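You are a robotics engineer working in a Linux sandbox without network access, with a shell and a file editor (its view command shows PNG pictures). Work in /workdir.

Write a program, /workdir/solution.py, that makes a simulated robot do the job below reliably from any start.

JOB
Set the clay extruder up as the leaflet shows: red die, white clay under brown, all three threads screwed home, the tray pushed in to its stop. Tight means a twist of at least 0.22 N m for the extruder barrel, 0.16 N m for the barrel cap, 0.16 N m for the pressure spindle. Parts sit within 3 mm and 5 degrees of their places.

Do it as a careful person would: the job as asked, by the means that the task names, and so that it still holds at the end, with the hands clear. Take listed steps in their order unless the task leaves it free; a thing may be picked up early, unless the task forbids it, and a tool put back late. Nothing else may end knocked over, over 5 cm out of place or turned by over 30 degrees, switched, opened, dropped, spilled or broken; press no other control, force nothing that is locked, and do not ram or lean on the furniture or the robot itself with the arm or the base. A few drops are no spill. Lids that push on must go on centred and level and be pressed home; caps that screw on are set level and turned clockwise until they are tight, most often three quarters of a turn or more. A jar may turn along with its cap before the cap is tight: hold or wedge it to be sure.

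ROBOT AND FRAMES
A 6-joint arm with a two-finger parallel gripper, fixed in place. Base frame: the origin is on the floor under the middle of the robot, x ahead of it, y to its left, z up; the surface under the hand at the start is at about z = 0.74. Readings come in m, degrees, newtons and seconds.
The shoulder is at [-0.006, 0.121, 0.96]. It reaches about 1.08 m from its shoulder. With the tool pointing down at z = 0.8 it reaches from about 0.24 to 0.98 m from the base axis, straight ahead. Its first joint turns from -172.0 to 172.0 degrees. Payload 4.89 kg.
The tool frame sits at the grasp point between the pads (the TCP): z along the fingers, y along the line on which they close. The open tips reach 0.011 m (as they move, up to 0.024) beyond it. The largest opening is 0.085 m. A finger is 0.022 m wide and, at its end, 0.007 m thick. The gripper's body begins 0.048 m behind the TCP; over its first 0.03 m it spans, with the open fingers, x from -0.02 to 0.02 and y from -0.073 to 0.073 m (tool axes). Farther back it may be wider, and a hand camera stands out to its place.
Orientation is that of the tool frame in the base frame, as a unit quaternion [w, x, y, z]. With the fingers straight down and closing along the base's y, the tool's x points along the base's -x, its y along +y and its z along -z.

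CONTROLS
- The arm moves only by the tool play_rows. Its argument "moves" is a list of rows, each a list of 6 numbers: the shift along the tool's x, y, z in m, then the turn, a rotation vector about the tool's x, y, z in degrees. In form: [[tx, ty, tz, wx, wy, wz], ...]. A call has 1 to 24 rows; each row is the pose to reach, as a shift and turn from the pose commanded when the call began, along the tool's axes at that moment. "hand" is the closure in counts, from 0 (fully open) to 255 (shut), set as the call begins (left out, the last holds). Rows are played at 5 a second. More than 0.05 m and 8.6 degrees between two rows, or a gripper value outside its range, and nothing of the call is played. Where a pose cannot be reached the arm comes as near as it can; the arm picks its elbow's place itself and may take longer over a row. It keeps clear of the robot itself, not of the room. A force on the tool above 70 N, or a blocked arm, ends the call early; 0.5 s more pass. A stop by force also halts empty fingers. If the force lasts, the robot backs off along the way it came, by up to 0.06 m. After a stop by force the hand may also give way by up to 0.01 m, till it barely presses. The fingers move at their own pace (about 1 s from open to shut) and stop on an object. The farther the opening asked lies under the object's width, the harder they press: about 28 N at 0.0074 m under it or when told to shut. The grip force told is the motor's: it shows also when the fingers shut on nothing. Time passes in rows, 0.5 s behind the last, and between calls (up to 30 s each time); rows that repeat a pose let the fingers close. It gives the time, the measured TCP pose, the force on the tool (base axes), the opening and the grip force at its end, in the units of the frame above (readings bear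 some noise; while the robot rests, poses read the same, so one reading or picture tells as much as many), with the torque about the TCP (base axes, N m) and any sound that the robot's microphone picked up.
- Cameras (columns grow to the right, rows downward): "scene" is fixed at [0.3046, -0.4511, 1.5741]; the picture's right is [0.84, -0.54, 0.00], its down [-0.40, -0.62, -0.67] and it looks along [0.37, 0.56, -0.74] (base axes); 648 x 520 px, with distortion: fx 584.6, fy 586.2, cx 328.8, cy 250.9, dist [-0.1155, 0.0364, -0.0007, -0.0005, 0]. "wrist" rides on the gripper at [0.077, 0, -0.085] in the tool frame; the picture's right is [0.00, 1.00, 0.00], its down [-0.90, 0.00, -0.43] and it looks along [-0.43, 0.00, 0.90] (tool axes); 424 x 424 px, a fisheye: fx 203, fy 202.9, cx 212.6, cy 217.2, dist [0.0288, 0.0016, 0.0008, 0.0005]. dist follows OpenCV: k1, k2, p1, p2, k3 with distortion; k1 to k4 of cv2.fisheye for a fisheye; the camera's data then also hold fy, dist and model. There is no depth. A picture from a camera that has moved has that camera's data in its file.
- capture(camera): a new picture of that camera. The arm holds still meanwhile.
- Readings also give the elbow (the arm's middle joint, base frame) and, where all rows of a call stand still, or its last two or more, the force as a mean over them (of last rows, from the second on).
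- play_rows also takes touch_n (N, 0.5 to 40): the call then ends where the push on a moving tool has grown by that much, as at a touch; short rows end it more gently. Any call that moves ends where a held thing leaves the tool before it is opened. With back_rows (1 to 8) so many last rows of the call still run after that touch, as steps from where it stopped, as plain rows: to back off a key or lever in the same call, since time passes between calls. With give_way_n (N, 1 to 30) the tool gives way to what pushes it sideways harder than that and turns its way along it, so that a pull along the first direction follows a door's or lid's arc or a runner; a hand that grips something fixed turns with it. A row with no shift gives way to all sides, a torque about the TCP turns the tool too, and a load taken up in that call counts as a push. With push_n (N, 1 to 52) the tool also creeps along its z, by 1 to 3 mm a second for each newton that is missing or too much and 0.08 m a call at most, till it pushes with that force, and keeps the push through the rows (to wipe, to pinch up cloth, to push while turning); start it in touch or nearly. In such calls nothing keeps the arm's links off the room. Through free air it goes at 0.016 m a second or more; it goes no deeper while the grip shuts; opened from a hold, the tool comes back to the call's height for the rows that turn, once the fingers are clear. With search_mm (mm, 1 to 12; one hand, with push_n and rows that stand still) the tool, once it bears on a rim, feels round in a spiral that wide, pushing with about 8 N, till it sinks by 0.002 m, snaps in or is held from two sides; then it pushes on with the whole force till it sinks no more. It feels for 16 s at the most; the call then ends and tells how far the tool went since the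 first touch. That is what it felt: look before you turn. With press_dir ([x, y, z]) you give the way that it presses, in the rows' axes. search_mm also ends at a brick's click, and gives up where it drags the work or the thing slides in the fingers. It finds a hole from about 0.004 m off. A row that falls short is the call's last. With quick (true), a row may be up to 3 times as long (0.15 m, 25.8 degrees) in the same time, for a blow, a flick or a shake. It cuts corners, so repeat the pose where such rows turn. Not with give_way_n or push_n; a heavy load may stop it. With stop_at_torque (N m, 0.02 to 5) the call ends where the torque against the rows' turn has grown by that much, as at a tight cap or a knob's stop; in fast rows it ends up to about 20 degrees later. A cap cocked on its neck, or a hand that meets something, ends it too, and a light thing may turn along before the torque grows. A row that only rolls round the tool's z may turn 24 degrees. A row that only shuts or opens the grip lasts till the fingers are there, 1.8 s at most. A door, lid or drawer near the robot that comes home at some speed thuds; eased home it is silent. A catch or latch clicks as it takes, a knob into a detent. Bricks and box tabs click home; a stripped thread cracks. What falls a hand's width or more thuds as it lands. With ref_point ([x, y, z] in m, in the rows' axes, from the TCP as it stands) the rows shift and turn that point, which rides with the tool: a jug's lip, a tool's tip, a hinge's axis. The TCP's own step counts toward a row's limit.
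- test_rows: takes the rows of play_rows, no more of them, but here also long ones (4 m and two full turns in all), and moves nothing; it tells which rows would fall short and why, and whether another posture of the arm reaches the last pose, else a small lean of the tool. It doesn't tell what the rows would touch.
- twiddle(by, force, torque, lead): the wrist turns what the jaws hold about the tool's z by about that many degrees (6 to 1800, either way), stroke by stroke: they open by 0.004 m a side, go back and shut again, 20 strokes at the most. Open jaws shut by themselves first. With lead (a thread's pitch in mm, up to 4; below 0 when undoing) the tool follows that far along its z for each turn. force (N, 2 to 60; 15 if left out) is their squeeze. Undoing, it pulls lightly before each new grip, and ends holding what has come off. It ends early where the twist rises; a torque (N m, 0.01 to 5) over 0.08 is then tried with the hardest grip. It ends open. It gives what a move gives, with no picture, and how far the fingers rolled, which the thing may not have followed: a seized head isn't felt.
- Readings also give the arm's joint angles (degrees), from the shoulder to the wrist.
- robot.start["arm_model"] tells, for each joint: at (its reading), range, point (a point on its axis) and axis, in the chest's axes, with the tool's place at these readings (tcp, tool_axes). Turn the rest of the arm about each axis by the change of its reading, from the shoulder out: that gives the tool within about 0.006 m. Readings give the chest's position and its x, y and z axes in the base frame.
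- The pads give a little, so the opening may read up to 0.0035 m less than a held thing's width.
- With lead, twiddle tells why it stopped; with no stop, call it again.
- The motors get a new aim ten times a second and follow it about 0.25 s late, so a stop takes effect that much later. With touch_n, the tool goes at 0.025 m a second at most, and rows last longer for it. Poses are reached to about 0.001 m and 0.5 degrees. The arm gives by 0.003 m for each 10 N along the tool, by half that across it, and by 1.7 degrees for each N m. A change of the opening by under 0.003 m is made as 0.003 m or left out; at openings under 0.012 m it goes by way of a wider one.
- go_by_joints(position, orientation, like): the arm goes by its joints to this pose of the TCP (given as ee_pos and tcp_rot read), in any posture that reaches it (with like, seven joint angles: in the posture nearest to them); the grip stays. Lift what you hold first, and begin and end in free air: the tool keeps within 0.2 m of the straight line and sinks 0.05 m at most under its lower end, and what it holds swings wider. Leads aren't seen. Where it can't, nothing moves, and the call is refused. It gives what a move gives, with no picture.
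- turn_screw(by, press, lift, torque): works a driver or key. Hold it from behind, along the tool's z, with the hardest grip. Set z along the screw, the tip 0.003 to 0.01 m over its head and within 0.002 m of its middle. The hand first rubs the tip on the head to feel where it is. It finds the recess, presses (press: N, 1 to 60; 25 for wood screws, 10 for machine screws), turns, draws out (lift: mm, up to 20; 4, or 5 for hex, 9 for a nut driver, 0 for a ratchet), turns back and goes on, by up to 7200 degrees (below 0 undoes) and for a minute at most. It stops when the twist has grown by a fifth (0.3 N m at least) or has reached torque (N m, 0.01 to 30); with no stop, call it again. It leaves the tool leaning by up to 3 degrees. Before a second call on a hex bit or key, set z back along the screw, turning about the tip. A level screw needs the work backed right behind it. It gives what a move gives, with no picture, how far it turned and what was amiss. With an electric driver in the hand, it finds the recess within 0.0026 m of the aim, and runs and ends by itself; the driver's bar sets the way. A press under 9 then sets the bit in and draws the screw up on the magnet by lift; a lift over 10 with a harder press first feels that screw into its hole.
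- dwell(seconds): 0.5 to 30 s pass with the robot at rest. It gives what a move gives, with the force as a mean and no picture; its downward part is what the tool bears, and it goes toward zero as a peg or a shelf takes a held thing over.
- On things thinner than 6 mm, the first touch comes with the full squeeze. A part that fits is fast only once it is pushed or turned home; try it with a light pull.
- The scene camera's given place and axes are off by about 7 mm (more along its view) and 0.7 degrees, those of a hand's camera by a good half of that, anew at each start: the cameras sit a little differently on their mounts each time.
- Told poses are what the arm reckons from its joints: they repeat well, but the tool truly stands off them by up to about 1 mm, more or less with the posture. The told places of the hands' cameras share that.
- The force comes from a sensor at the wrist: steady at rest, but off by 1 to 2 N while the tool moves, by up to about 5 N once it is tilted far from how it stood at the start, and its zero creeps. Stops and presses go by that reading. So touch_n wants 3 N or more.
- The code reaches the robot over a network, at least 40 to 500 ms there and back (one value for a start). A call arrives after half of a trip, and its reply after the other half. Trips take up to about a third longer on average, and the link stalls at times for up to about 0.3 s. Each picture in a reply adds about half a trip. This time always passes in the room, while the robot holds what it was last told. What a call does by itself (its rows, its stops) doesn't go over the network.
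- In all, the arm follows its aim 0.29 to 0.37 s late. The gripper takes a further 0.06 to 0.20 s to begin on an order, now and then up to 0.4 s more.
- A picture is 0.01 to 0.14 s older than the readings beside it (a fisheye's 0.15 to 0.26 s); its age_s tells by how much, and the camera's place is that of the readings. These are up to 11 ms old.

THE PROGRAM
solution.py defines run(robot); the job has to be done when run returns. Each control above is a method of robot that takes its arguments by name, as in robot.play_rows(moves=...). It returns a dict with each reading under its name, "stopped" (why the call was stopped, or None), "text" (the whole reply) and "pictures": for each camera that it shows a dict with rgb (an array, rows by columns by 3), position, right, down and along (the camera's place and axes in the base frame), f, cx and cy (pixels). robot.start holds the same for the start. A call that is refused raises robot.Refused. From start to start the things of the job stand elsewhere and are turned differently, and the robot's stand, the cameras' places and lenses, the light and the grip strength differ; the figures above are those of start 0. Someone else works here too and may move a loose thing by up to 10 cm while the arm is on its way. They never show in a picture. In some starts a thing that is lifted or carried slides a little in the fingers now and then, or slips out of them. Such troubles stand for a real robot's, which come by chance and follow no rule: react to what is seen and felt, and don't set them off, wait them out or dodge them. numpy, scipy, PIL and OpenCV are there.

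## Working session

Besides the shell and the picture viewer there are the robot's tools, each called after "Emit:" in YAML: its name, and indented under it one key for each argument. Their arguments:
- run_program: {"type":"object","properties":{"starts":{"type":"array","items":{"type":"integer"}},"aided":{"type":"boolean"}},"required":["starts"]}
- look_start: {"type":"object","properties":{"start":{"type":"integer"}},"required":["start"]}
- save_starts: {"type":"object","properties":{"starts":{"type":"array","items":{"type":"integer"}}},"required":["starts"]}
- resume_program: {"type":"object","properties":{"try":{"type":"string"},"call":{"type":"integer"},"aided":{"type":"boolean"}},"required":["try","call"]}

Start 0 reads:
time: 0.0
ee_pos: [0.3918, 0.334, 1.1069]
tcp_rot: [0.0, -0.001, 1.0, 0.001]
wrist_force: [0.0, 0.0, 0.0]
torque: [0.0, 0.0, 0.0]
grip_width: 0.0853
finger_force: 0.0
joint angles: [28.6, -5.3, 0.0, 100.3, 95.0, 89.9, 28.5]
elbow: [0.0219, -0.013, 1.3829]
chest position: [0.0, -0.0, 0.9601]
chest axes: [[1.0, 0.0, 0.0], [0.0, 1.0, 0.0], [0.0, 0.0, 1.0]]
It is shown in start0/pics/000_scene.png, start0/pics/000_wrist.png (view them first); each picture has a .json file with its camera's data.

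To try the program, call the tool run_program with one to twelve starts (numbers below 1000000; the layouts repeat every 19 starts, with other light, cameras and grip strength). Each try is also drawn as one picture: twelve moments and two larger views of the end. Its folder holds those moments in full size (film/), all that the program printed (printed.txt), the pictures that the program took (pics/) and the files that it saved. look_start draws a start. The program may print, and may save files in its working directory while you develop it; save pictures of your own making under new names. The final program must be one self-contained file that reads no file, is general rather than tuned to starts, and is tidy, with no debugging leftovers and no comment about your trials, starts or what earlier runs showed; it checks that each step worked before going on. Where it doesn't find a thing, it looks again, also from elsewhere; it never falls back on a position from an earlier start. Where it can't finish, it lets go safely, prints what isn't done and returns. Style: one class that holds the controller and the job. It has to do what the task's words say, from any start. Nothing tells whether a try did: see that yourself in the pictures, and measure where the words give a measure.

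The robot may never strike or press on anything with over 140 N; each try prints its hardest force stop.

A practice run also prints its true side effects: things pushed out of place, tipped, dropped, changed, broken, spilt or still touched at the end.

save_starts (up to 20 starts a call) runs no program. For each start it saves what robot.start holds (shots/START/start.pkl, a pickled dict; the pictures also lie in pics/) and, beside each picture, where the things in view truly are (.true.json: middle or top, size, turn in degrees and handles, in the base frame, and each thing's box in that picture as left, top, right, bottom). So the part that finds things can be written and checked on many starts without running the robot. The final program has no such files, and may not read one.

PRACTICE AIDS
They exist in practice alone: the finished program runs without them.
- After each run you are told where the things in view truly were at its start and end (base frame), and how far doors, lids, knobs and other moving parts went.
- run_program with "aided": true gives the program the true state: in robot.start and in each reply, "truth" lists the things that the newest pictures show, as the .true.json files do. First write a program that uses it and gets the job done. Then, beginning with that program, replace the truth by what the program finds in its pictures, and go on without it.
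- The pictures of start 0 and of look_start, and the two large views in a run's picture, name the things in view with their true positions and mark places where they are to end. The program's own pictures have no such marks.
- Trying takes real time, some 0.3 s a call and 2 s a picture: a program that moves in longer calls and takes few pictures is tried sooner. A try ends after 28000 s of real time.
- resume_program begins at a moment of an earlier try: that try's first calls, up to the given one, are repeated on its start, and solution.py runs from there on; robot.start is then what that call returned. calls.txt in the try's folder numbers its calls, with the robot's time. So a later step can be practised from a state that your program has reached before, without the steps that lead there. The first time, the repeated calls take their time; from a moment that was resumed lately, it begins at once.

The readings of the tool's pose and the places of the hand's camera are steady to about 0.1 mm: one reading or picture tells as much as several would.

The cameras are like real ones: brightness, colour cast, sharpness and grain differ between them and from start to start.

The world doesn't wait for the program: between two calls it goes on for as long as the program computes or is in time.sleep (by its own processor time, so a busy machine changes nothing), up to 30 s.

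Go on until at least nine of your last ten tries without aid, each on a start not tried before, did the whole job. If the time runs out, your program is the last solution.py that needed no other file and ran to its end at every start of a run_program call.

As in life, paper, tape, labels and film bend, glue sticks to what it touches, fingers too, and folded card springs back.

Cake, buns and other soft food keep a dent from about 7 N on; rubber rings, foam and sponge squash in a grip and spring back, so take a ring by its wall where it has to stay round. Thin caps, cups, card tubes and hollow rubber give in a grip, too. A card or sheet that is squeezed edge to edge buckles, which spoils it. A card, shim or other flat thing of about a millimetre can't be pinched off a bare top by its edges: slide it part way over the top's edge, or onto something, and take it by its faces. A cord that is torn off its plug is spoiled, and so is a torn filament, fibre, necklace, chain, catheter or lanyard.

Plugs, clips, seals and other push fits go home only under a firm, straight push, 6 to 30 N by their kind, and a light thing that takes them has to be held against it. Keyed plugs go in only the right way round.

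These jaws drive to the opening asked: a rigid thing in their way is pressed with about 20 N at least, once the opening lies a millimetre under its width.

```bash
cd /workdir; ls -laR . | head -50; cat start0/pics/*.json; nproc; free -g; python3 -c "import cv2, numpy, scipy; print(cv2.__version__, numpy.__version__, scipy.__version__)"; pip list 2>/dev/null
```

```text
.:
total 16
drwxr-xr-x  4 agent agent 4096 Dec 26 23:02 .
drwxr-xr-x 22 root  root  4096 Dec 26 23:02 ..
drwxr-xr-x  2 agent agent 4096 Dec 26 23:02 pics
drwxr-xr-x  3 agent agent 4096 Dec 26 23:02 start0

./pics:
total 8
drwxr-xr-x 2 agent agent 4096 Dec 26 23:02 .
drwxr-xr-x 4 agent agent 4096 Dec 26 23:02 ..

./start0:
total 12
drwxr-xr-x 3 agent agent 4096 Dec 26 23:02 .
drwxr-xr-x 4 agent agent 4096 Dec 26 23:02 ..
drwxr-xr-x 2 agent agent 4096 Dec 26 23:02 pics

./start0/pics:
total 720
drwxr-xr-x 2 agent agent   4096 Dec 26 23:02 .
drwxr-xr-x 3 agent agent   4096 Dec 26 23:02 ..
-rw-r--r-- 1 agent agent    278 Jan  1  1970 000_scene.json
-rw-r--r-- 1 agent agent 441987 Jan  1  1970 000_scene.png
-rw-r--r-- 1 agent agent    270 Jan  1  1970 000_wrist.json
-rw-r--r-- 1 agent agent 278237 Jan  1  1970 000_wrist.png
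{"position": [0.3046, -0.4511, 1.5741], "right": [0.8385, -0.5449, 0.0], "down": [-0.4042, -0.622, -0.6707], "along": [0.3655, 0.5623, -0.7418], "f": 584.6, "cx": 328.8, "cy": 250.9, "fy": 586.2, "dist": [-0.1155, 0.0364, -0.0007, -0.0005, 0], "model": "radial", "age_s": 0.115}{"position": [0.3151, 0.3341, 1.1912], "right": [-0.0036, 1.0, 0.0017], "down": [0.9027, 0.0025, 0.4303], "along": [0.4303, 0.0031, -0.9027], "f": 203.0, "cx": 212.6, "cy": 217.2, "fy": 202.9, "dist": [0.0288, 0.0016, 0.0008, 0.0005], "model": "fisheye", "age_s": 0.179}2
               total        used        free      shared  buff/cache   available
Mem:               3           0           3           0           0           3
Swap:              0           0           0
4.12.0 2.3.5 1.16.1
```

View /workdir/start0/pics/000_scene.png

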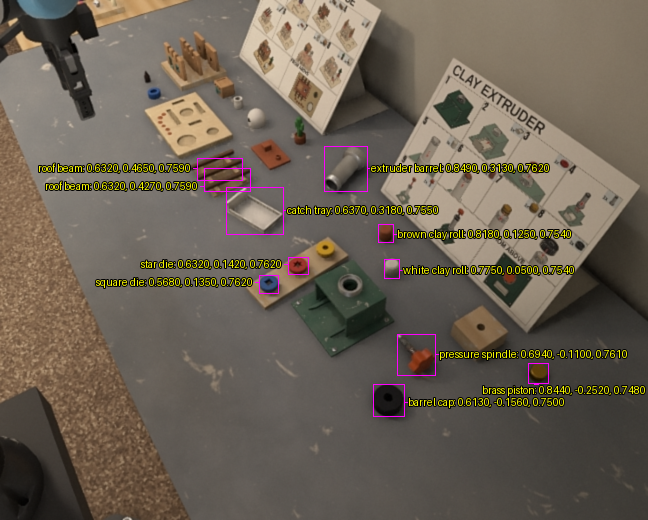

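View /workdir/start0/pics/000_wrist.png

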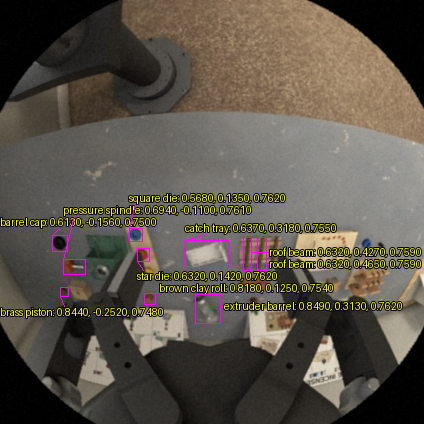

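Emit:
save_starts:
  starts: [0,1,2,3,4,5,6,7,8,9,10,11,12,13,14,15,16,17,18]

```text
shots/0: start.pkl, pics/000_scene.true.json, pics/000_wrist.true.json
shots/1: start.pkl, pics/000_scene.true.json, pics/000_wrist.true.json
shots/2: start.pkl, pics/000_scene.true.json, pics/000_wrist.true.json
shots/3: start.pkl, pics/000_scene.true.json, pics/000_wrist.true.json
shots/4: start.pkl, pics/000_scene.true.json, pics/000_wrist.true.json
shots/5: start.pkl, pics/000_scene.true.json, pics/000_wrist.true.json
shots/6: start.pkl, pics/000_scene.true.json, pics/000_wrist.true.json
shots/7: start.pkl, pics/000_scene.true.json, pics/000_wrist.true.json
shots/8: start.pkl, pics/000_scene.true.json, pics/000_wrist.true.json
shots/9: start.pkl, pics/000_scene.true.json, pics/000_wrist.true.json
shots/10: start.pkl, pics/000_scene.true.json, pics/000_wrist.true.json
shots/11: start.pkl, pics/000_scene.true.json, pics/000_wrist.true.json
shots/12: start.pkl, pics/000_scene.true.json, pics/000_wrist.true.json
shots/13: start.pkl, pics/000_scene.true.json, pics/000_wrist.true.json
shots/14: start.pkl, pics/000_scene.true.json, pics/000_wrist.true.json
shots/15: start.pkl, pics/000_scene.true.json, pics/000_wrist.true.json
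shots/16: start.pkl, pics/000_scene.true.json, pics/000_wrist.true.json
shots/17: start.pkl, pics/000_scene.true.json, pics/000_wrist.true.json
shots/18: start.pkl, pics/000_scene.true.json, pics/000_wrist.true.json
```

```bash
cd /workdir; ls -R shots | head -30; ls pics | head; cat shots/0/pics/*scene*.true.json
```

```text
shots:
0
1
10
11
12
13
14
15
16
17
18
2
3
4
5
6
7
8
9

shots/0:
pics
start.pkl

shots/0/pics:
000_scene.json
000_scene.png
000_scene.true.json
000_wrist.json
{"time_s": 0.0, "things": [{"name": "star die", "centre": [0.632, 0.142, 0.762], "size": [0.034, 0.034, 0.009], "yaw": -84.0, "tilt": 0, "foot_top_z": [0.758, 0.767], "box": [288, 257, 308, 274]}, {"name": "white clay roll", "centre": [0.775, 0.05, 0.754], "size": [0.025, 0.025, 0.029], "yaw": 10.0, "tilt": 0, "foot_top_z": [0.74, 0.769], "box": [384, 259, 399, 278]}, {"name": "brown clay roll", "centre": [0.818, 0.125, 0.754], "size": [0.025, 0.025, 0.029], "yaw": 77.0, "tilt": 0, "foot_top_z": [0.74, 0.769], "box": [378, 224, 393, 242]}, {"name": "brass piston", "centre": [0.844, -0.252, 0.748], "size": [0.027, 0.027, 0.017], "yaw": 148.0, "tilt": 0, "foot_top_z": [0.74, 0.757], "box": [528, 363, 548, 383]}, {"name": "catch tray", "centre": [0.637, 0.318, 0.755], "size": [0.056, 0.1, 0.03], "yaw": -160.0, "tilt": 0, "foot_top_z": [0.74, 0.77], "box": [226, 187, 283, 234]}, {"name": "extruder barrel", "centre": [0.849, 0.313, 0.762], "size": [0.051, 0.051, 0.1], "yaw": -156.0, "tilt": 95, "foot_top_z": [0.733, 0.792], "box": [324, 146, 367, 191]}, {"name": "barrel cap", "centre": [0.613, -0.156, 0.75], "size": [0.047, 0.047, 0.02], "yaw": 177.0, "tilt": 0, "foot_top_z": [0.74, 0.76], "box": [373, 384, 404, 416]}, {"name": "pressure spindle", "centre": [0.694, -0.11, 0.761], "size": [0.045, 0.043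, 0.068], "yaw": 1.0, "tilt": 90, "foot_top_z": [0.74, 0.783], "box": [397, 334, 435, 375]}, {"name": "roof beam", "centre": [0.632, 0.427, 0.759], "size": [0.104, 0.01, 0.01], "yaw": 0.0, "tilt": 0, "foot_top_z": [0.754, 0.764], "box": [204, 168, 250, 191]}, {"name": "square die", "centre": [0.568, 0.135, 0.762], "size": [0.034, 0.034, 0.009], "yaw": -84.0, "tilt": 0, "foot_top_z": [0.758, 0.767], "box": [259, 275, 278, 293]}, {"name": "roof beam", "centre": [0.632, 0.465, 0.759], "size": [0.104, 0.01, 0.01], "yaw": 0.0, "tilt": 0, "foot_top_z": [0.754, 0.764], "box": [197, 158, 242, 180]}]}
```

```bash
cd /workdir; cat > summ.py <<'E'
import json,pickle
for s in range(19):
    d=pickle.load(open(f'shots/{s}/start.pkl','rb'))
    print('==',s,d['ee_pos'],d['tcp_rot'],d['pictures']['scene']['position'], d.get('chest position'))
    seen={}
    for c in ['scene','wrist']:
        for t in json.load(open(f'shots/{s}/pics/000_{c}.true.json'))['things']:
            seen[(t['name'],tuple(t['centre']))]=t
    for k in sorted(seen):
        t=seen[k]; print('  ',t['name'],t['centre'],t['size'],t['yaw'],t['tilt'],t['foot_top_z'], {a:b for a,b in t.items() if a not in('name','centre','size','yaw','tilt','foot_top_z','box')})
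E
python3 summ.py | head -150; python3 -c "
import pickle
d=pickle.load(open('shots/0/start.pkl','rb'))
for k,v in d.items():
    if k!='pictures': print(k,':',v)
for c,p in d['pictures'].items():
    print(c,{k:(v if k!='rgb' else v.shape) for k,v in p.items()})
"
```

```text
== 0 [0.3918, 0.334, 1.1069] [0.0, -0.001, 1.0, 0.001] [ 0.3046 -0.4511  1.5741] [0.0, -0.0, 0.9601]
   barrel cap [0.613, -0.156, 0.75] [0.047, 0.047, 0.02] 177.0 0 [0.74, 0.76] {}
   brass piston [0.844, -0.252, 0.748] [0.027, 0.027, 0.017] 148.0 0 [0.74, 0.757] {}
   brown clay roll [0.818, 0.125, 0.754] [0.025, 0.025, 0.029] 77.0 0 [0.74, 0.769] {}
   catch tray [0.637, 0.318, 0.755] [0.056, 0.1, 0.03] -160.0 0 [0.74, 0.77] {}
   extruder barrel [0.849, 0.313, 0.762] [0.051, 0.051, 0.1] -156.0 95 [0.733, 0.792] {}
   pressure spindle [0.694, -0.11, 0.761] [0.045, 0.043, 0.068] 1.0 90 [0.74, 0.783] {}
   roof beam [0.632, 0.427, 0.759] [0.104, 0.01, 0.01] 0.0 0 [0.754, 0.764] {}
   roof beam [0.632, 0.465, 0.759] [0.104, 0.01, 0.01] 0.0 0 [0.754, 0.764] {}
   square die [0.568, 0.135, 0.762] [0.034, 0.034, 0.009] -84.0 0 [0.758, 0.767] {}
   star die [0.632, 0.142, 0.762] [0.034, 0.034, 0.009] -84.0 0 [0.758, 0.767] {}
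   white clay roll [0.775, 0.05, 0.754] [0.025, 0.025, 0.029] 10.0 0 [0.74, 0.769] {}
== 1 [0.3448, 0.3165, 1.0186] [0.0, 0.0, 1.0, 0.0] [-0.0193 -0.4586  1.4078] [0.0002, -0.0001, 0.9599]
   barrel cap [0.6, -0.111, 0.75] [0.047, 0.047, 0.02] -7.0 0 [0.74, 0.76] {}
   brass piston [0.501, -0.217, 0.748] [0.027, 0.027, 0.017] -30.0 0 [0.74, 0.757] {}
   brown clay roll [0.392, -0.023, 0.754] [0.025, 0.025, 0.029] -178.0 0 [0.74, 0.769] {}
   catch tray [0.417, 0.263, 0.755] [0.056, 0.1, 0.03] 152.0 0 [0.74, 0.77] {}
   die board [0.649, 0.201, 0.749] [0.06, 0.19, 0.018] -98.0 0 [0.74, 0.758] {}
   extruder barrel [0.747, 0.322, 0.762] [0.051, 0.051, 0.1] 153.0 95 [0.733, 0.792] {}
   flat roof [0.655, 0.465, 0.75] [0.09, 0.054, 0.021] -90.0 0 [0.74, 0.761] {}
   pressure spindle [0.655, 0.068, 0.755] [0.045, 0.043, 0.068] -126.0 72 [0.716, 0.794] {}
   ribbed drying board [0.532, 0.465, 0.747] [0.11, 0.084, 0.014] -90.0 0 [0.74, 0.754] {}
   roof beam [0.532, 0.427, 0.759] [0.104, 0.01, 0.01] 0.0 0 [0.754, 0.764] {}
   roof beam [0.532, 0.465, 0.759] [0.104, 0.01, 0.01] 0.0 0 [0.754, 0.764] {}
   roof beam [0.532, 0.503, 0.759] [0.104, 0.01, 0.01] 0.0 0 [0.754, 0.764] {}
   square die [0.586, 0.21, 0.762] [0.034, 0.034, 0.009] -98.0 0 [0.758, 0.767] {}
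   star die [0.649, 0.201, 0.762] [0.034, 0.034, 0.009] -98.0 0 [0.758, 0.767] {}
   white clay roll [0.687, 0.082, 0.754] [0.025, 0.025, 0.029] 163.0 0 [0.74, 0.769] {}
== 2 [0.4408, 0.4275, 1.0699] [-0.001, 0.0, 1.0, 0.0] [ 0.2728 -0.4896  1.5397] [-0.0001, 0.0001, 0.9599]
   barrel cap [0.881, -0.005, 0.75] [0.047, 0.047, 0.02] 9.0 0 [0.74, 0.76] {}
   brass piston [0.815, 0.028, 0.748] [0.027, 0.027, 0.017] 39.0 0 [0.74, 0.757] {}
   brown clay roll [0.517, -0.091, 0.754] [0.025, 0.025, 0.029] -82.0 0 [0.74, 0.769] {}
   catch tray [0.599, 0.167, 0.755] [0.056, 0.1, 0.03] -74.0 0 [0.74, 0.77] {}
   extruder barrel [0.946, 0.236, 0.762] [0.051, 0.051, 0.1] 94.0 95 [0.733, 0.792] {}
   pressure spindle [0.561, 0.019, 0.761] [0.045, 0.043, 0.068] 166.0 90 [0.74, 0.783] {}
   ribbed drying board [0.682, 0.415, 0.747] [0.11, 0.084, 0.014] -90.0 0 [0.74, 0.754] {}
   roof beam [0.682, 0.377, 0.759] [0.104, 0.01, 0.01] 0.0 0 [0.754, 0.764] {}
   roof beam [0.682, 0.415, 0.759] [0.104, 0.01, 0.01] 0.0 0 [0.754, 0.764] {}
   roof beam [0.682, 0.453, 0.759] [0.104, 0.01, 0.01] 0.0 0 [0.754, 0.764] {}
   star die [0.787, 0.106, 0.762] [0.034, 0.034, 0.009] -88.0 0 [0.758, 0.767] {}
   white clay roll [0.796, -0.11, 0.754] [0.025, 0.025, 0.029] -137.0 0 [0.74, 0.769] {}
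== 3 [0.5786, 0.1631, 1.1036] [0.0, 0.0, 1.0, 0.0] [0.2172 0.5049 1.3825] [-0.0001, 0.0002, 0.9601]
   barrel cap [0.555, -0.037, 0.75] [0.047, 0.047, 0.02] -14.0 0 [0.74, 0.76] {}
   brass piston [0.674, -0.214, 0.748] [0.027, 0.027, 0.017] -137.0 0 [0.74, 0.757] {}
   brown clay roll [0.704, -0.165, 0.754] [0.025, 0.025, 0.029] -170.0 0 [0.74, 0.769] {}
   catch tray [0.552, 0.15, 0.755] [0.056, 0.1, 0.03] 63.0 0 [0.74, 0.77] {}
   coil die [0.841, 0.175, 0.762] [0.034, 0.034, 0.009] -100.0 0 [0.758, 0.767] {}
   die board [0.778, 0.186, 0.749] [0.06, 0.19, 0.018] -100.0 0 [0.74, 0.758] {}
   extruder barrel [0.816, 0.002, 0.762] [0.051, 0.051, 0.1] -147.0 95 [0.733, 0.792] {}
   pressure spindle [0.775, -0.335, 0.761] [0.045, 0.043, 0.068] 87.0 90 [0.74, 0.783] {}
   roof beam [0.682, 0.377, 0.759] [0.104, 0.01, 0.01] 0.0 0 [0.754, 0.764] {}
   roof beam [0.682, 0.415, 0.759] [0.104, 0.01, 0.01] 0.0 0 [0.754, 0.764] {}
   square die [0.716, 0.198, 0.762] [0.034, 0.034, 0.009] -100.0 0 [0.758, 0.767] {}
   star die [0.778, 0.186, 0.762] [0.034, 0.034, 0.009] -100.0 0 [0.758, 0.767] {}
   white clay roll [0.809, 0.087, 0.754] [0.025, 0.025, 0.029] -47.0 0 [0.74, 0.769] {}
== 4 [0.4402, -0.0164, 1.0192] [0.001, -0.001, 1.0, -0.001] [0.3036 0.7554 1.4031] [0.0001, -0.0002, 0.9599]
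   barrel cap [0.695, -0.201, 0.75] [0.047, 0.047, 0.02] -130.0 0 [0.74, 0.76] {}
   brass piston [0.446, -0.014, 0.748] [0.027, 0.027, 0.017] -41.0 0 [0.74, 0.757] {}
   brown clay roll [0.82, -0.016, 0.754] [0.025, 0.025, 0.029] -130.0 0 [0.74, 0.769] {}
   catch tray [0.499, 0.083, 0.755] [0.056, 0.1, 0.03] 14.0 0 [0.74, 0.77] {}
   extruder barrel [0.735, 0.372, 0.762] [0.051, 0.051, 0.1] -124.0 95 [0.733, 0.792] {}
   pressure spindle [0.65, -0.053, 0.761] [0.045, 0.043, 0.068] 38.0 90 [0.74, 0.783] {}
   star die [0.773, 0.24, 0.762] [0.034, 0.034, 0.009] -94.0 0 [0.758, 0.767] {}
   white clay roll [0.784, 0.147, 0.754] [0.025, 0.025, 0.029] 118.0 0 [0.74, 0.769] {}
== 5 [0.3789, -0.4234, 1.0765] [0.0, 0.0, 1.0, 0.001] [0.0897 0.9149 1.5214] [0.0002, 0.0, 0.9601]
   barrel cap [0.75, -0.34, 0.75] [0.047, 0.047, 0.02] -130.0 0 [0.74, 0.76] {}
   brass piston [0.693, -0.146, 0.748] [0.027, 0.027, 0.017] -60.0 0 [0.74, 0.757] {}
   brown clay roll [0.708, -0.028, 0.754] [0.025, 0.025, 0.029] -46.0 0 [0.74, 0.769] {}
   catch tray [0.443, 0.025, 0.755] [0.056, 0.1, 0.03] -127.0 0 [0.74, 0.77] {}
   extruder barrel [0.765, 0.222, 0.762] [0.051, 0.051, 0.1] 4.0 95 [0.733, 0.792] {}
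   pressure spindle [0.599, -0.163, 0.761] [0.045, 0.043, 0.068] -45.0 90 [0.74, 0.783] {}
   star die [0.688, 0.121, 0.762] [0.034, 0.034, 0.009] -85.0 0 [0.758, 0.767] {}
   white clay roll [0.758, -0.012, 0.754] [0.025, 0.025, 0.029] 69.0 0 [0.74, 0.769] {}
== 6 [0.5153, 0.3117, 1.0628] [0.0, -0.001, 1.0, 0.0] [ 0.2819 -0.3346  1.5835] [-0.0001, -0.0001, 0.96]
   barrel cap [0.8, 0.097, 0.75] [0.047, 0.047, 0.02] 175.0 0 [0.74, 0.76] {}
   brass piston [0.723, -0.014, 0.748] [0.027, 0.027, 0.017] 45.0 0 [0.74, 0.757] {}
   brown clay roll [0.499, 0.055, 0.754] [0.025, 0.025, 0.029] -125.0 0 [0.74, 0.769] {}
   catch tray [0.558, 0.313, 0.755] [0.056, 0.1, 0.03] 115.0 0 [0.74, 0.77] {}
   coil die [0.796, 0.229, 0.762] [0.034, 0.034, 0.009] -95.0 0 [0.758, 0.767] {}
   die board [0.732, 0.235, 0.749] [0.06, 0.19, 0.018] -95.0 0 [0.74, 0.758] {}
   extruder barrel [0.828, 0.396, 0.762] [0.051, 0.051, 0.1] 156.0 95 [0.733, 0.792] {}
   flat roof [0.755, 0.515, 0.75] [0.09, 0.054, 0.021] -90.0 0 [0.74, 0.761] {}
   pressure spindle [0.583, 0.118, 0.766] [0.045, 0.043, 0.068] 133.0 90 [0.745, 0.788] {}
   ribbed drying board [0.632, 0.515, 0.747] [0.11, 0.084, 0.014] -90.0 0 [0.74, 0.754] {}
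   roof beam [0.632, 0.477, 0.759] [0.104, 0.01, 0.01] 0.0 0 [0.754, 0.764] {}
   roof beam [0.632, 0.515, 0.759] [0.104, 0.01, 0.01] 0.0 0 [0.754, 0.764] {}
   roof beam [0.632, 0.553, 0.759] [0.104, 0.01, 0.01] 0.0 0 [0.754, 0.764] {}
   square die [0.668, 0.241, 0.762] [0.034, 0.034, 0.009] -95.0 0 [0.758, 0.767] {}
   star die [0.732, 0.235, 0.762] [0.034, 0.034, 0.009] -95.0 0 [0.758, 0.767] {}
   white clay roll [0.607, -0.148, 0.754] [0.025, 0.025, 0.029] -105.0 0 [0.74, 0.769] {}
== 7 [0.561, -0.0165, 1.0338] [0.001, 0.0, 1.0, 0.001] [0.1196 0.4454 1.3621] [-0.0, 0.0, 0.96]
   barrel cap [0.629, -0.294, 0.75] [0.047, 0.047, 0.02] 96.0 0 [0.74, 0.76] {}
   brass piston [0.655, -0.178, 0.748] [0.027, 0.027, 0.017] -130.0 0 [0.74, 0.757] {}
   brown clay roll [0.77, -0.13, 0.754] [0.025, 0.025, 0.029] -84.0 0 [0.74, 0.769] {}
   catch tray [0.755, 0.19, 0.755] [0.056, 0.1, 0.03] -136.0 0 [0.74, 0.77] {}
   coil die [0.637, 0.113, 0.762] [0.034, 0.034, 0.009] -95.0 0 [0.758, 0.767] {}
   die board [0.574, 0.119, 0.749] [0.06, 0.19, 0.018] -95.0 0 [0.74, 0.758] {}
   extruder barrel [0.746, -0.008, 0.762] [0.051, 0.051, 0.1] 32.0 95 [0.733, 0.792] {}
   extruder leaflet [0.938, -0.056, 0.873] [0.42, 0.193, 0.265] -89.0 0 [0.74, 1.005] {}
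   pressure spindle [0.493, -0.031, 0.755] [0.045, 0.043, 0.068] 28.0 72 [0.716, 0.794] {}
   roof beam [0.582, 0.327, 0.759] [0.104, 0.01, 0.01] 0.0 0 [0.754, 0.764] {}
   screw block [0.76, -0.245, 0.758] [0.064, 0.064, 0.036] -90.0 0 [0.74, 0.776] {}
   square die [0.51, 0.124, 0.762] [0.034, 0.034, 0.009] -95.0 0 [0.758, 0.767] {}
   star die [0.574, 0.119, 0.762] [0.034, 0.034, 0.009] -95.0 0 [0.758, 0.767] {}
   white clay roll [0.419, -0.077, 0.754] [0.025, 0.025, 0.029] -22.0 0 [0.74, 0.769] {}
== 8 [0.3716, 0.3218, 1.1134] [0.0, 0.0, 1.0, 0.0] [0.4736 0.4955 1.6466] [-0.0, 0.0, 0.9601]
   barrel cap [0.725, -0.289, 0.75] [0.047, 0.047, 0.02] -113.0 0 [0.74, 0.76] {}
   brass piston [0.524, -0.044, 0.748] [0.027, 0.027, 0.017] 128.0 0 [0.74, 0.757] {}
   brown clay roll [0.637, -0.103, 0.754] [0.025, 0.025, 0.029] -108.0 0 [0.74, 0.769] {}
   catch tray [0.781, -0.003, 0.755] [0.056, 0.1, 0.03] 14.0 0 [0.74, 0.77] {}
   die board [0.587, 0.213, 0.749] [0.06, 0.19, 0.018] -111.0 0 [0.74, 0.758] {}
   extruder barrel [0.756, 0.295, 0.762] [0.051, 0.051, 0.1] -139.0 95 [0.733, 0.792] {}
   pressure spindle [0.598, -0.27, 0.761] [0.045, 0.043, 0.068] 60.0 90 [0.74, 0.783] {}
   square die [0.528, 0.236, 0.762] [0.034, 0.034, 0.009] -111.0 0 [0.758, 0.767] {}
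   star die [0.587, 0.213, 0.762] [0.034, 0.034, 0.009] -111.0 0 [0.758, 0.767] {}
   white clay roll [0.644, -0.191, 0.754] [0.025, 0.025, 0.029] -111.0 0 [0.74, 0.769] {}
== 9 [0.5492, 0.112, 1.0644] [0.0, -0.001, 1.0, 0.0] [0.4351 0.7266 1.5176] [0.0, 0.0, 0.9598]
   barrel cap [0.625, -0.137, 0.75] [0.047, 0.047, 0.02] 51.0 0 [0.74, 0.76] {}
   brass piston [0.6, 0.0, 0.748] [0.027, 0.027, 0.017] -84.0 0 [0.74, 0.757] {}
   brown clay roll [0.577, 0.144, 0.754] [0.025, 0.025, 0.029] 8.0 0 [0.74, 0.769] {}
   catch tray [0.812, 0.454, 0.755] [0.056, 0.1, 0.03] -87.0 0 [0.74, 0.77] {}
   die board [0.795, 0.3, 0.749] [0.06, 0.19, 0.018] -100.0 0 [0.74, 0.758] {}
   extruder barrel [0.854, 0.133, 0.762] [0.051, 0.051, 0.1] 92.0 95 [0.733, 0.792] {}
   pressure spindle [0.723, -0.031, 0.761] [0.045, 0.043, 0.068] 64.0 90 [0.74, 0.783] {}
   square die [0.732, 0.311, 0.762] [0.034, 0.034, 0.009] -100.0 0 [0.758, 0.767] {}
   star die [0.795, 0.3, 0.762] [0.034, 0.034, 0.009] -100.0 0 [0.758, 0.767] {}
   white clay roll [0.703, -0.194, 0.754] [0.025, 0.025, 0.029] -82.0 0 [0.74, 0.769] {}
== 10 [0.5418, 0.103, 1.0612] [0.0, -0.001, 1.0, -0.001] [0.1026 0.753  1.8462] [-0.0, -0.0, 0.96]
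   barrel cap [0.581, -0.089, 0.75] [0.047, 0.047, 0.02] -5.0 0 [0.74, 0.76] {}
   brass piston [0.931, -0.036, 0.748] [0.027, 0.027, 0.017] -18.0 0 [0.74, 0.757] {}
   brown clay roll [0.818, -0.081, 0.754] [0.025, 0.025, 0.029] -169.0 0 [0.74, 0.769] {}
   catch tray [0.589, 0.318, 0.755] [0.056, 0.1, 0.03] 134.0 0 [0.74, 0.77] {}
   die board [0.809, 0.201, 0.749] [0.06, 0.19, 0.018] -88.0 0 [0.74, 0.758] {}
   extruder barrel [0.912, 0.328, 0.762] [0.051, 0.051, 0.1] 42.0 95 [0.733, 0.792] {}
   pressure spindle [0.879, 0.062, 0.761] [0.045, 0.043, 0.068] 147.0 90 [0.74, 0.783] {}
   square die [0.745, 0.199, 0.762] [0.034, 0.034, 0.009] -88.0 0 [0.758, 0.767] {}
   star die [0.809, 0.201, 0.762] [0.034, 0.034, 0.009] -88.0 0 [0.758, 0.767] {}
   white clay roll [0.788, 0.126, 0.754] [0.025, 0.025, 0.029] 71.0 0 [0.74, 0.769] {}
== 11 [0.3497, -0.311, 1.0091] [0.0, -0.001, 1.0, 0.0] [0.2724 0.468  1.6029] [0.0002, 0.0, 0.9598]
   barrel cap [0.647, -0.287, 0.75] [0.047, 0.047, 0.02] -41.0 0 [0.74, 0.76] {}
   brass piston [0.863, 0.244, 0.748] [0.027, 0.027, 0.017] 91.0 0 [0.74, 0.757] {}
   brown clay roll [0.849, -0.279, 0.754] [0.025, 0.025, 0.029] 93.0 0 [0.74, 0.769] {}
   catch tray [0.592, 0.164, 0.755] [0.056, 0.1, 0.03] 158.0 0 [0.74, 0.77] {}
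   extruder barrel [0.636, 0.294, 0.762] [0.051, 0.051, 0.1] -108.0 95 [0.733, 0.792] {}
   pressure spindle [0.745, -0.136, 0.761] [0.045, 0.043, 0.068] 4.0 90 [0.74, 0.783] {}
   star die [0.757, 0.166, 0.762] [0.034, 0.034, 0.009] -87.0 0 [0.758, 0.767] {}
   white clay roll [0.863, 0.064, 0.754] [0.025, 0.025, 0.029] -171.0 0 [0.74, 0.769] {}
== 12 [0.4754, 0.3805, 1.0223] [0.0, 0.0, 1.0, 0.0] [-0.3551  0.9792  1.8442] [-0.0001, -0.0, 0.96]
   barrel cap [0.765, -0.117, 0.75] [0.047, 0.047, 0.02] -2.0 0 [0.74, 0.76] {}
   brown clay roll [0.677, -0.11, 0.754] [0.025, 0.025, 0.029] 89.0 0 [0.74, 0.769] {}
stopped : None
text : time: 0.0
ee_pos: [0.3918, 0.334, 1.1069]
tcp_rot: [0.0, -0.001, 1.0, 0.001]
wrist_force: [0.0, 0.0, 0.0]
torque: [0.0, 0.0, 0.0]
grip_width: 0.0853
finger_force: 0.0
joint angles: [28.6, -5.3, 0.0, 100.3, 95.0, 89.9, 28.5]
elbow: [0.0219, -0.013, 1.3829]
chest position: [0.0, -0.0, 0.9601]
chest axes: [[1.0, 0.0, 0.0], [0.0, 1.0, 0.0], [0.0, 0.0, 1.0]]
time : 0.0
ee_pos : [0.3918, 0.334, 1.1069]
tcp_rot : [0.0, -0.001, 1.0, 0.001]
wrist_force : [0.0, 0.0, 0.0]
torque : [0.0, 0.0, 0.0]
grip_width : 0.0853
finger_force : 0.0
joint angles : [28.6, -5.3, 0.0, 100.3, 95.0, 89.9, 28.5]
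elbow : [0.0219, -0.013, 1.3829]
chest position : [0.0, -0.0, 0.9601]
chest axes : [[1.0, 0.0, 0.0], [0.0, 1.0, 0.0], [0.0, 0.0, 1.0]]
arm_model : {'at': [28.61, -5.3, 0.0, 100.32, 95.04, 89.94, 28.47], 'range': [[-170.0, 170.0], [-95.0, 112.0], [0.0, 0.0], [2.0, 164.0], [-66.0, 273.0], [-170.0, 170.0], [-175.0, 175.0]], 'point': [[0.06, 0.0, 0.0], [-0.0061, 0.1211, 0.0], [-0.0061, 0.1211, 0.0], [0.0222, -0.0127, 0.4232], [0.365, 0.1744, 0.3889], [0.3041, 0.2858, 0.3889], [0.3919, 0.3338, 0.2889]], 'axis': [[0.0, 0.0, 1.0], [-0.4789, 0.8779, 0.0], [0.0, 0.0, 0.0], [-0.4789, 0.8779, 0.0], [0.4789, -0.8779, 0.0], [-0.8779, -0.4789, -0.0003], [-0.0002, 0.0011, -1.0]], 'slides': [False, False, False, False, False, False, False], 'tcp': [0.3919, 0.334, 0.1469], 'tool_axes': [[-1.0, -0.0026, 0.0002], [-0.0026, 1.0, 0.0011], [-0.0002, 0.0011, -1.0]]}
scene {'position': array([ 0.3046, -0.4511,  1.5741]), 'right': array([ 0.8385, -0.5449,  0.    ]), 'down': array([-0.4042, -0.622 , -0.6707]), 'along': array([ 0.3655,  0.5623, -0.7418]), 'f': 584.6, 'cx': 328.8, 'cy': 250.9, 'fy': 586.2, 'dist': array([-0.1155,  0.0364, -0.0007, -0.0005,  0.    ]), 'model': 'radial', 'age_s': 0.115, 'rgb': (520, 648, 3)}
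wrist {'position': array([0.3151, 0.3341, 1.1912]), 'right': array([-0.0036,  1.    ,  0.0017]), 'down': array([0.9027, 0.0025, 0.4303]), 'along': array([ 0.4303,  0.0031, -0.9027]), 'f': 203.0, 'cx': 212.6, 'cy': 217.2, 'fy': 202.9, 'dist': array([0.0288, 0.0016, 0.0008, 0.0005]), 'model': 'fisheye', 'age_s': 0.179, 'rgb': (424, 424, 3)}Exception ignored on flushing sys.stdout:
BrokenPipeError: [Errno 32] Broken pipe
```

```bash
cd /workdir; mkdir -p tmp; python3 -c "
import cv2,numpy as np
ims=[cv2.imread(f'shots/{s}/pics/000_scene.png') for s in range(19)]
print([i.shape for i in ims])
for k in range(0,19,6):
    g=ims[k:k+6]
    g=[cv2.resize(i,(648,520)) for i in g]
    while len(g)<6: g.append(np.zeros_like(g[0]))
    cv2.imwrite(f'tmp/m{k}.png',np.vstack([np.hstack(g[:3]),np.hstack(g[3:])]))
im=ims[0][50:340,370:648]
cv2.imwrite('tmp/leaf.png',cv2.resize(im,None,fx=4,fy=4,interpolation=cv2.INTER_CUBIC))
"
```

```text
[(520, 648, 3), (520, 648, 3), (520, 648, 3), (520, 648, 3), (520, 648, 3), (520, 648, 3), (520, 648, 3), (520, 648, 3), (520, 648, 3), (520, 648, 3), (520, 648, 3), (520, 648, 3), (520, 648, 3), (520, 648, 3), (520, 648, 3), (520, 648, 3), (520, 648, 3), (520, 648, 3), (520, 648, 3)]
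```

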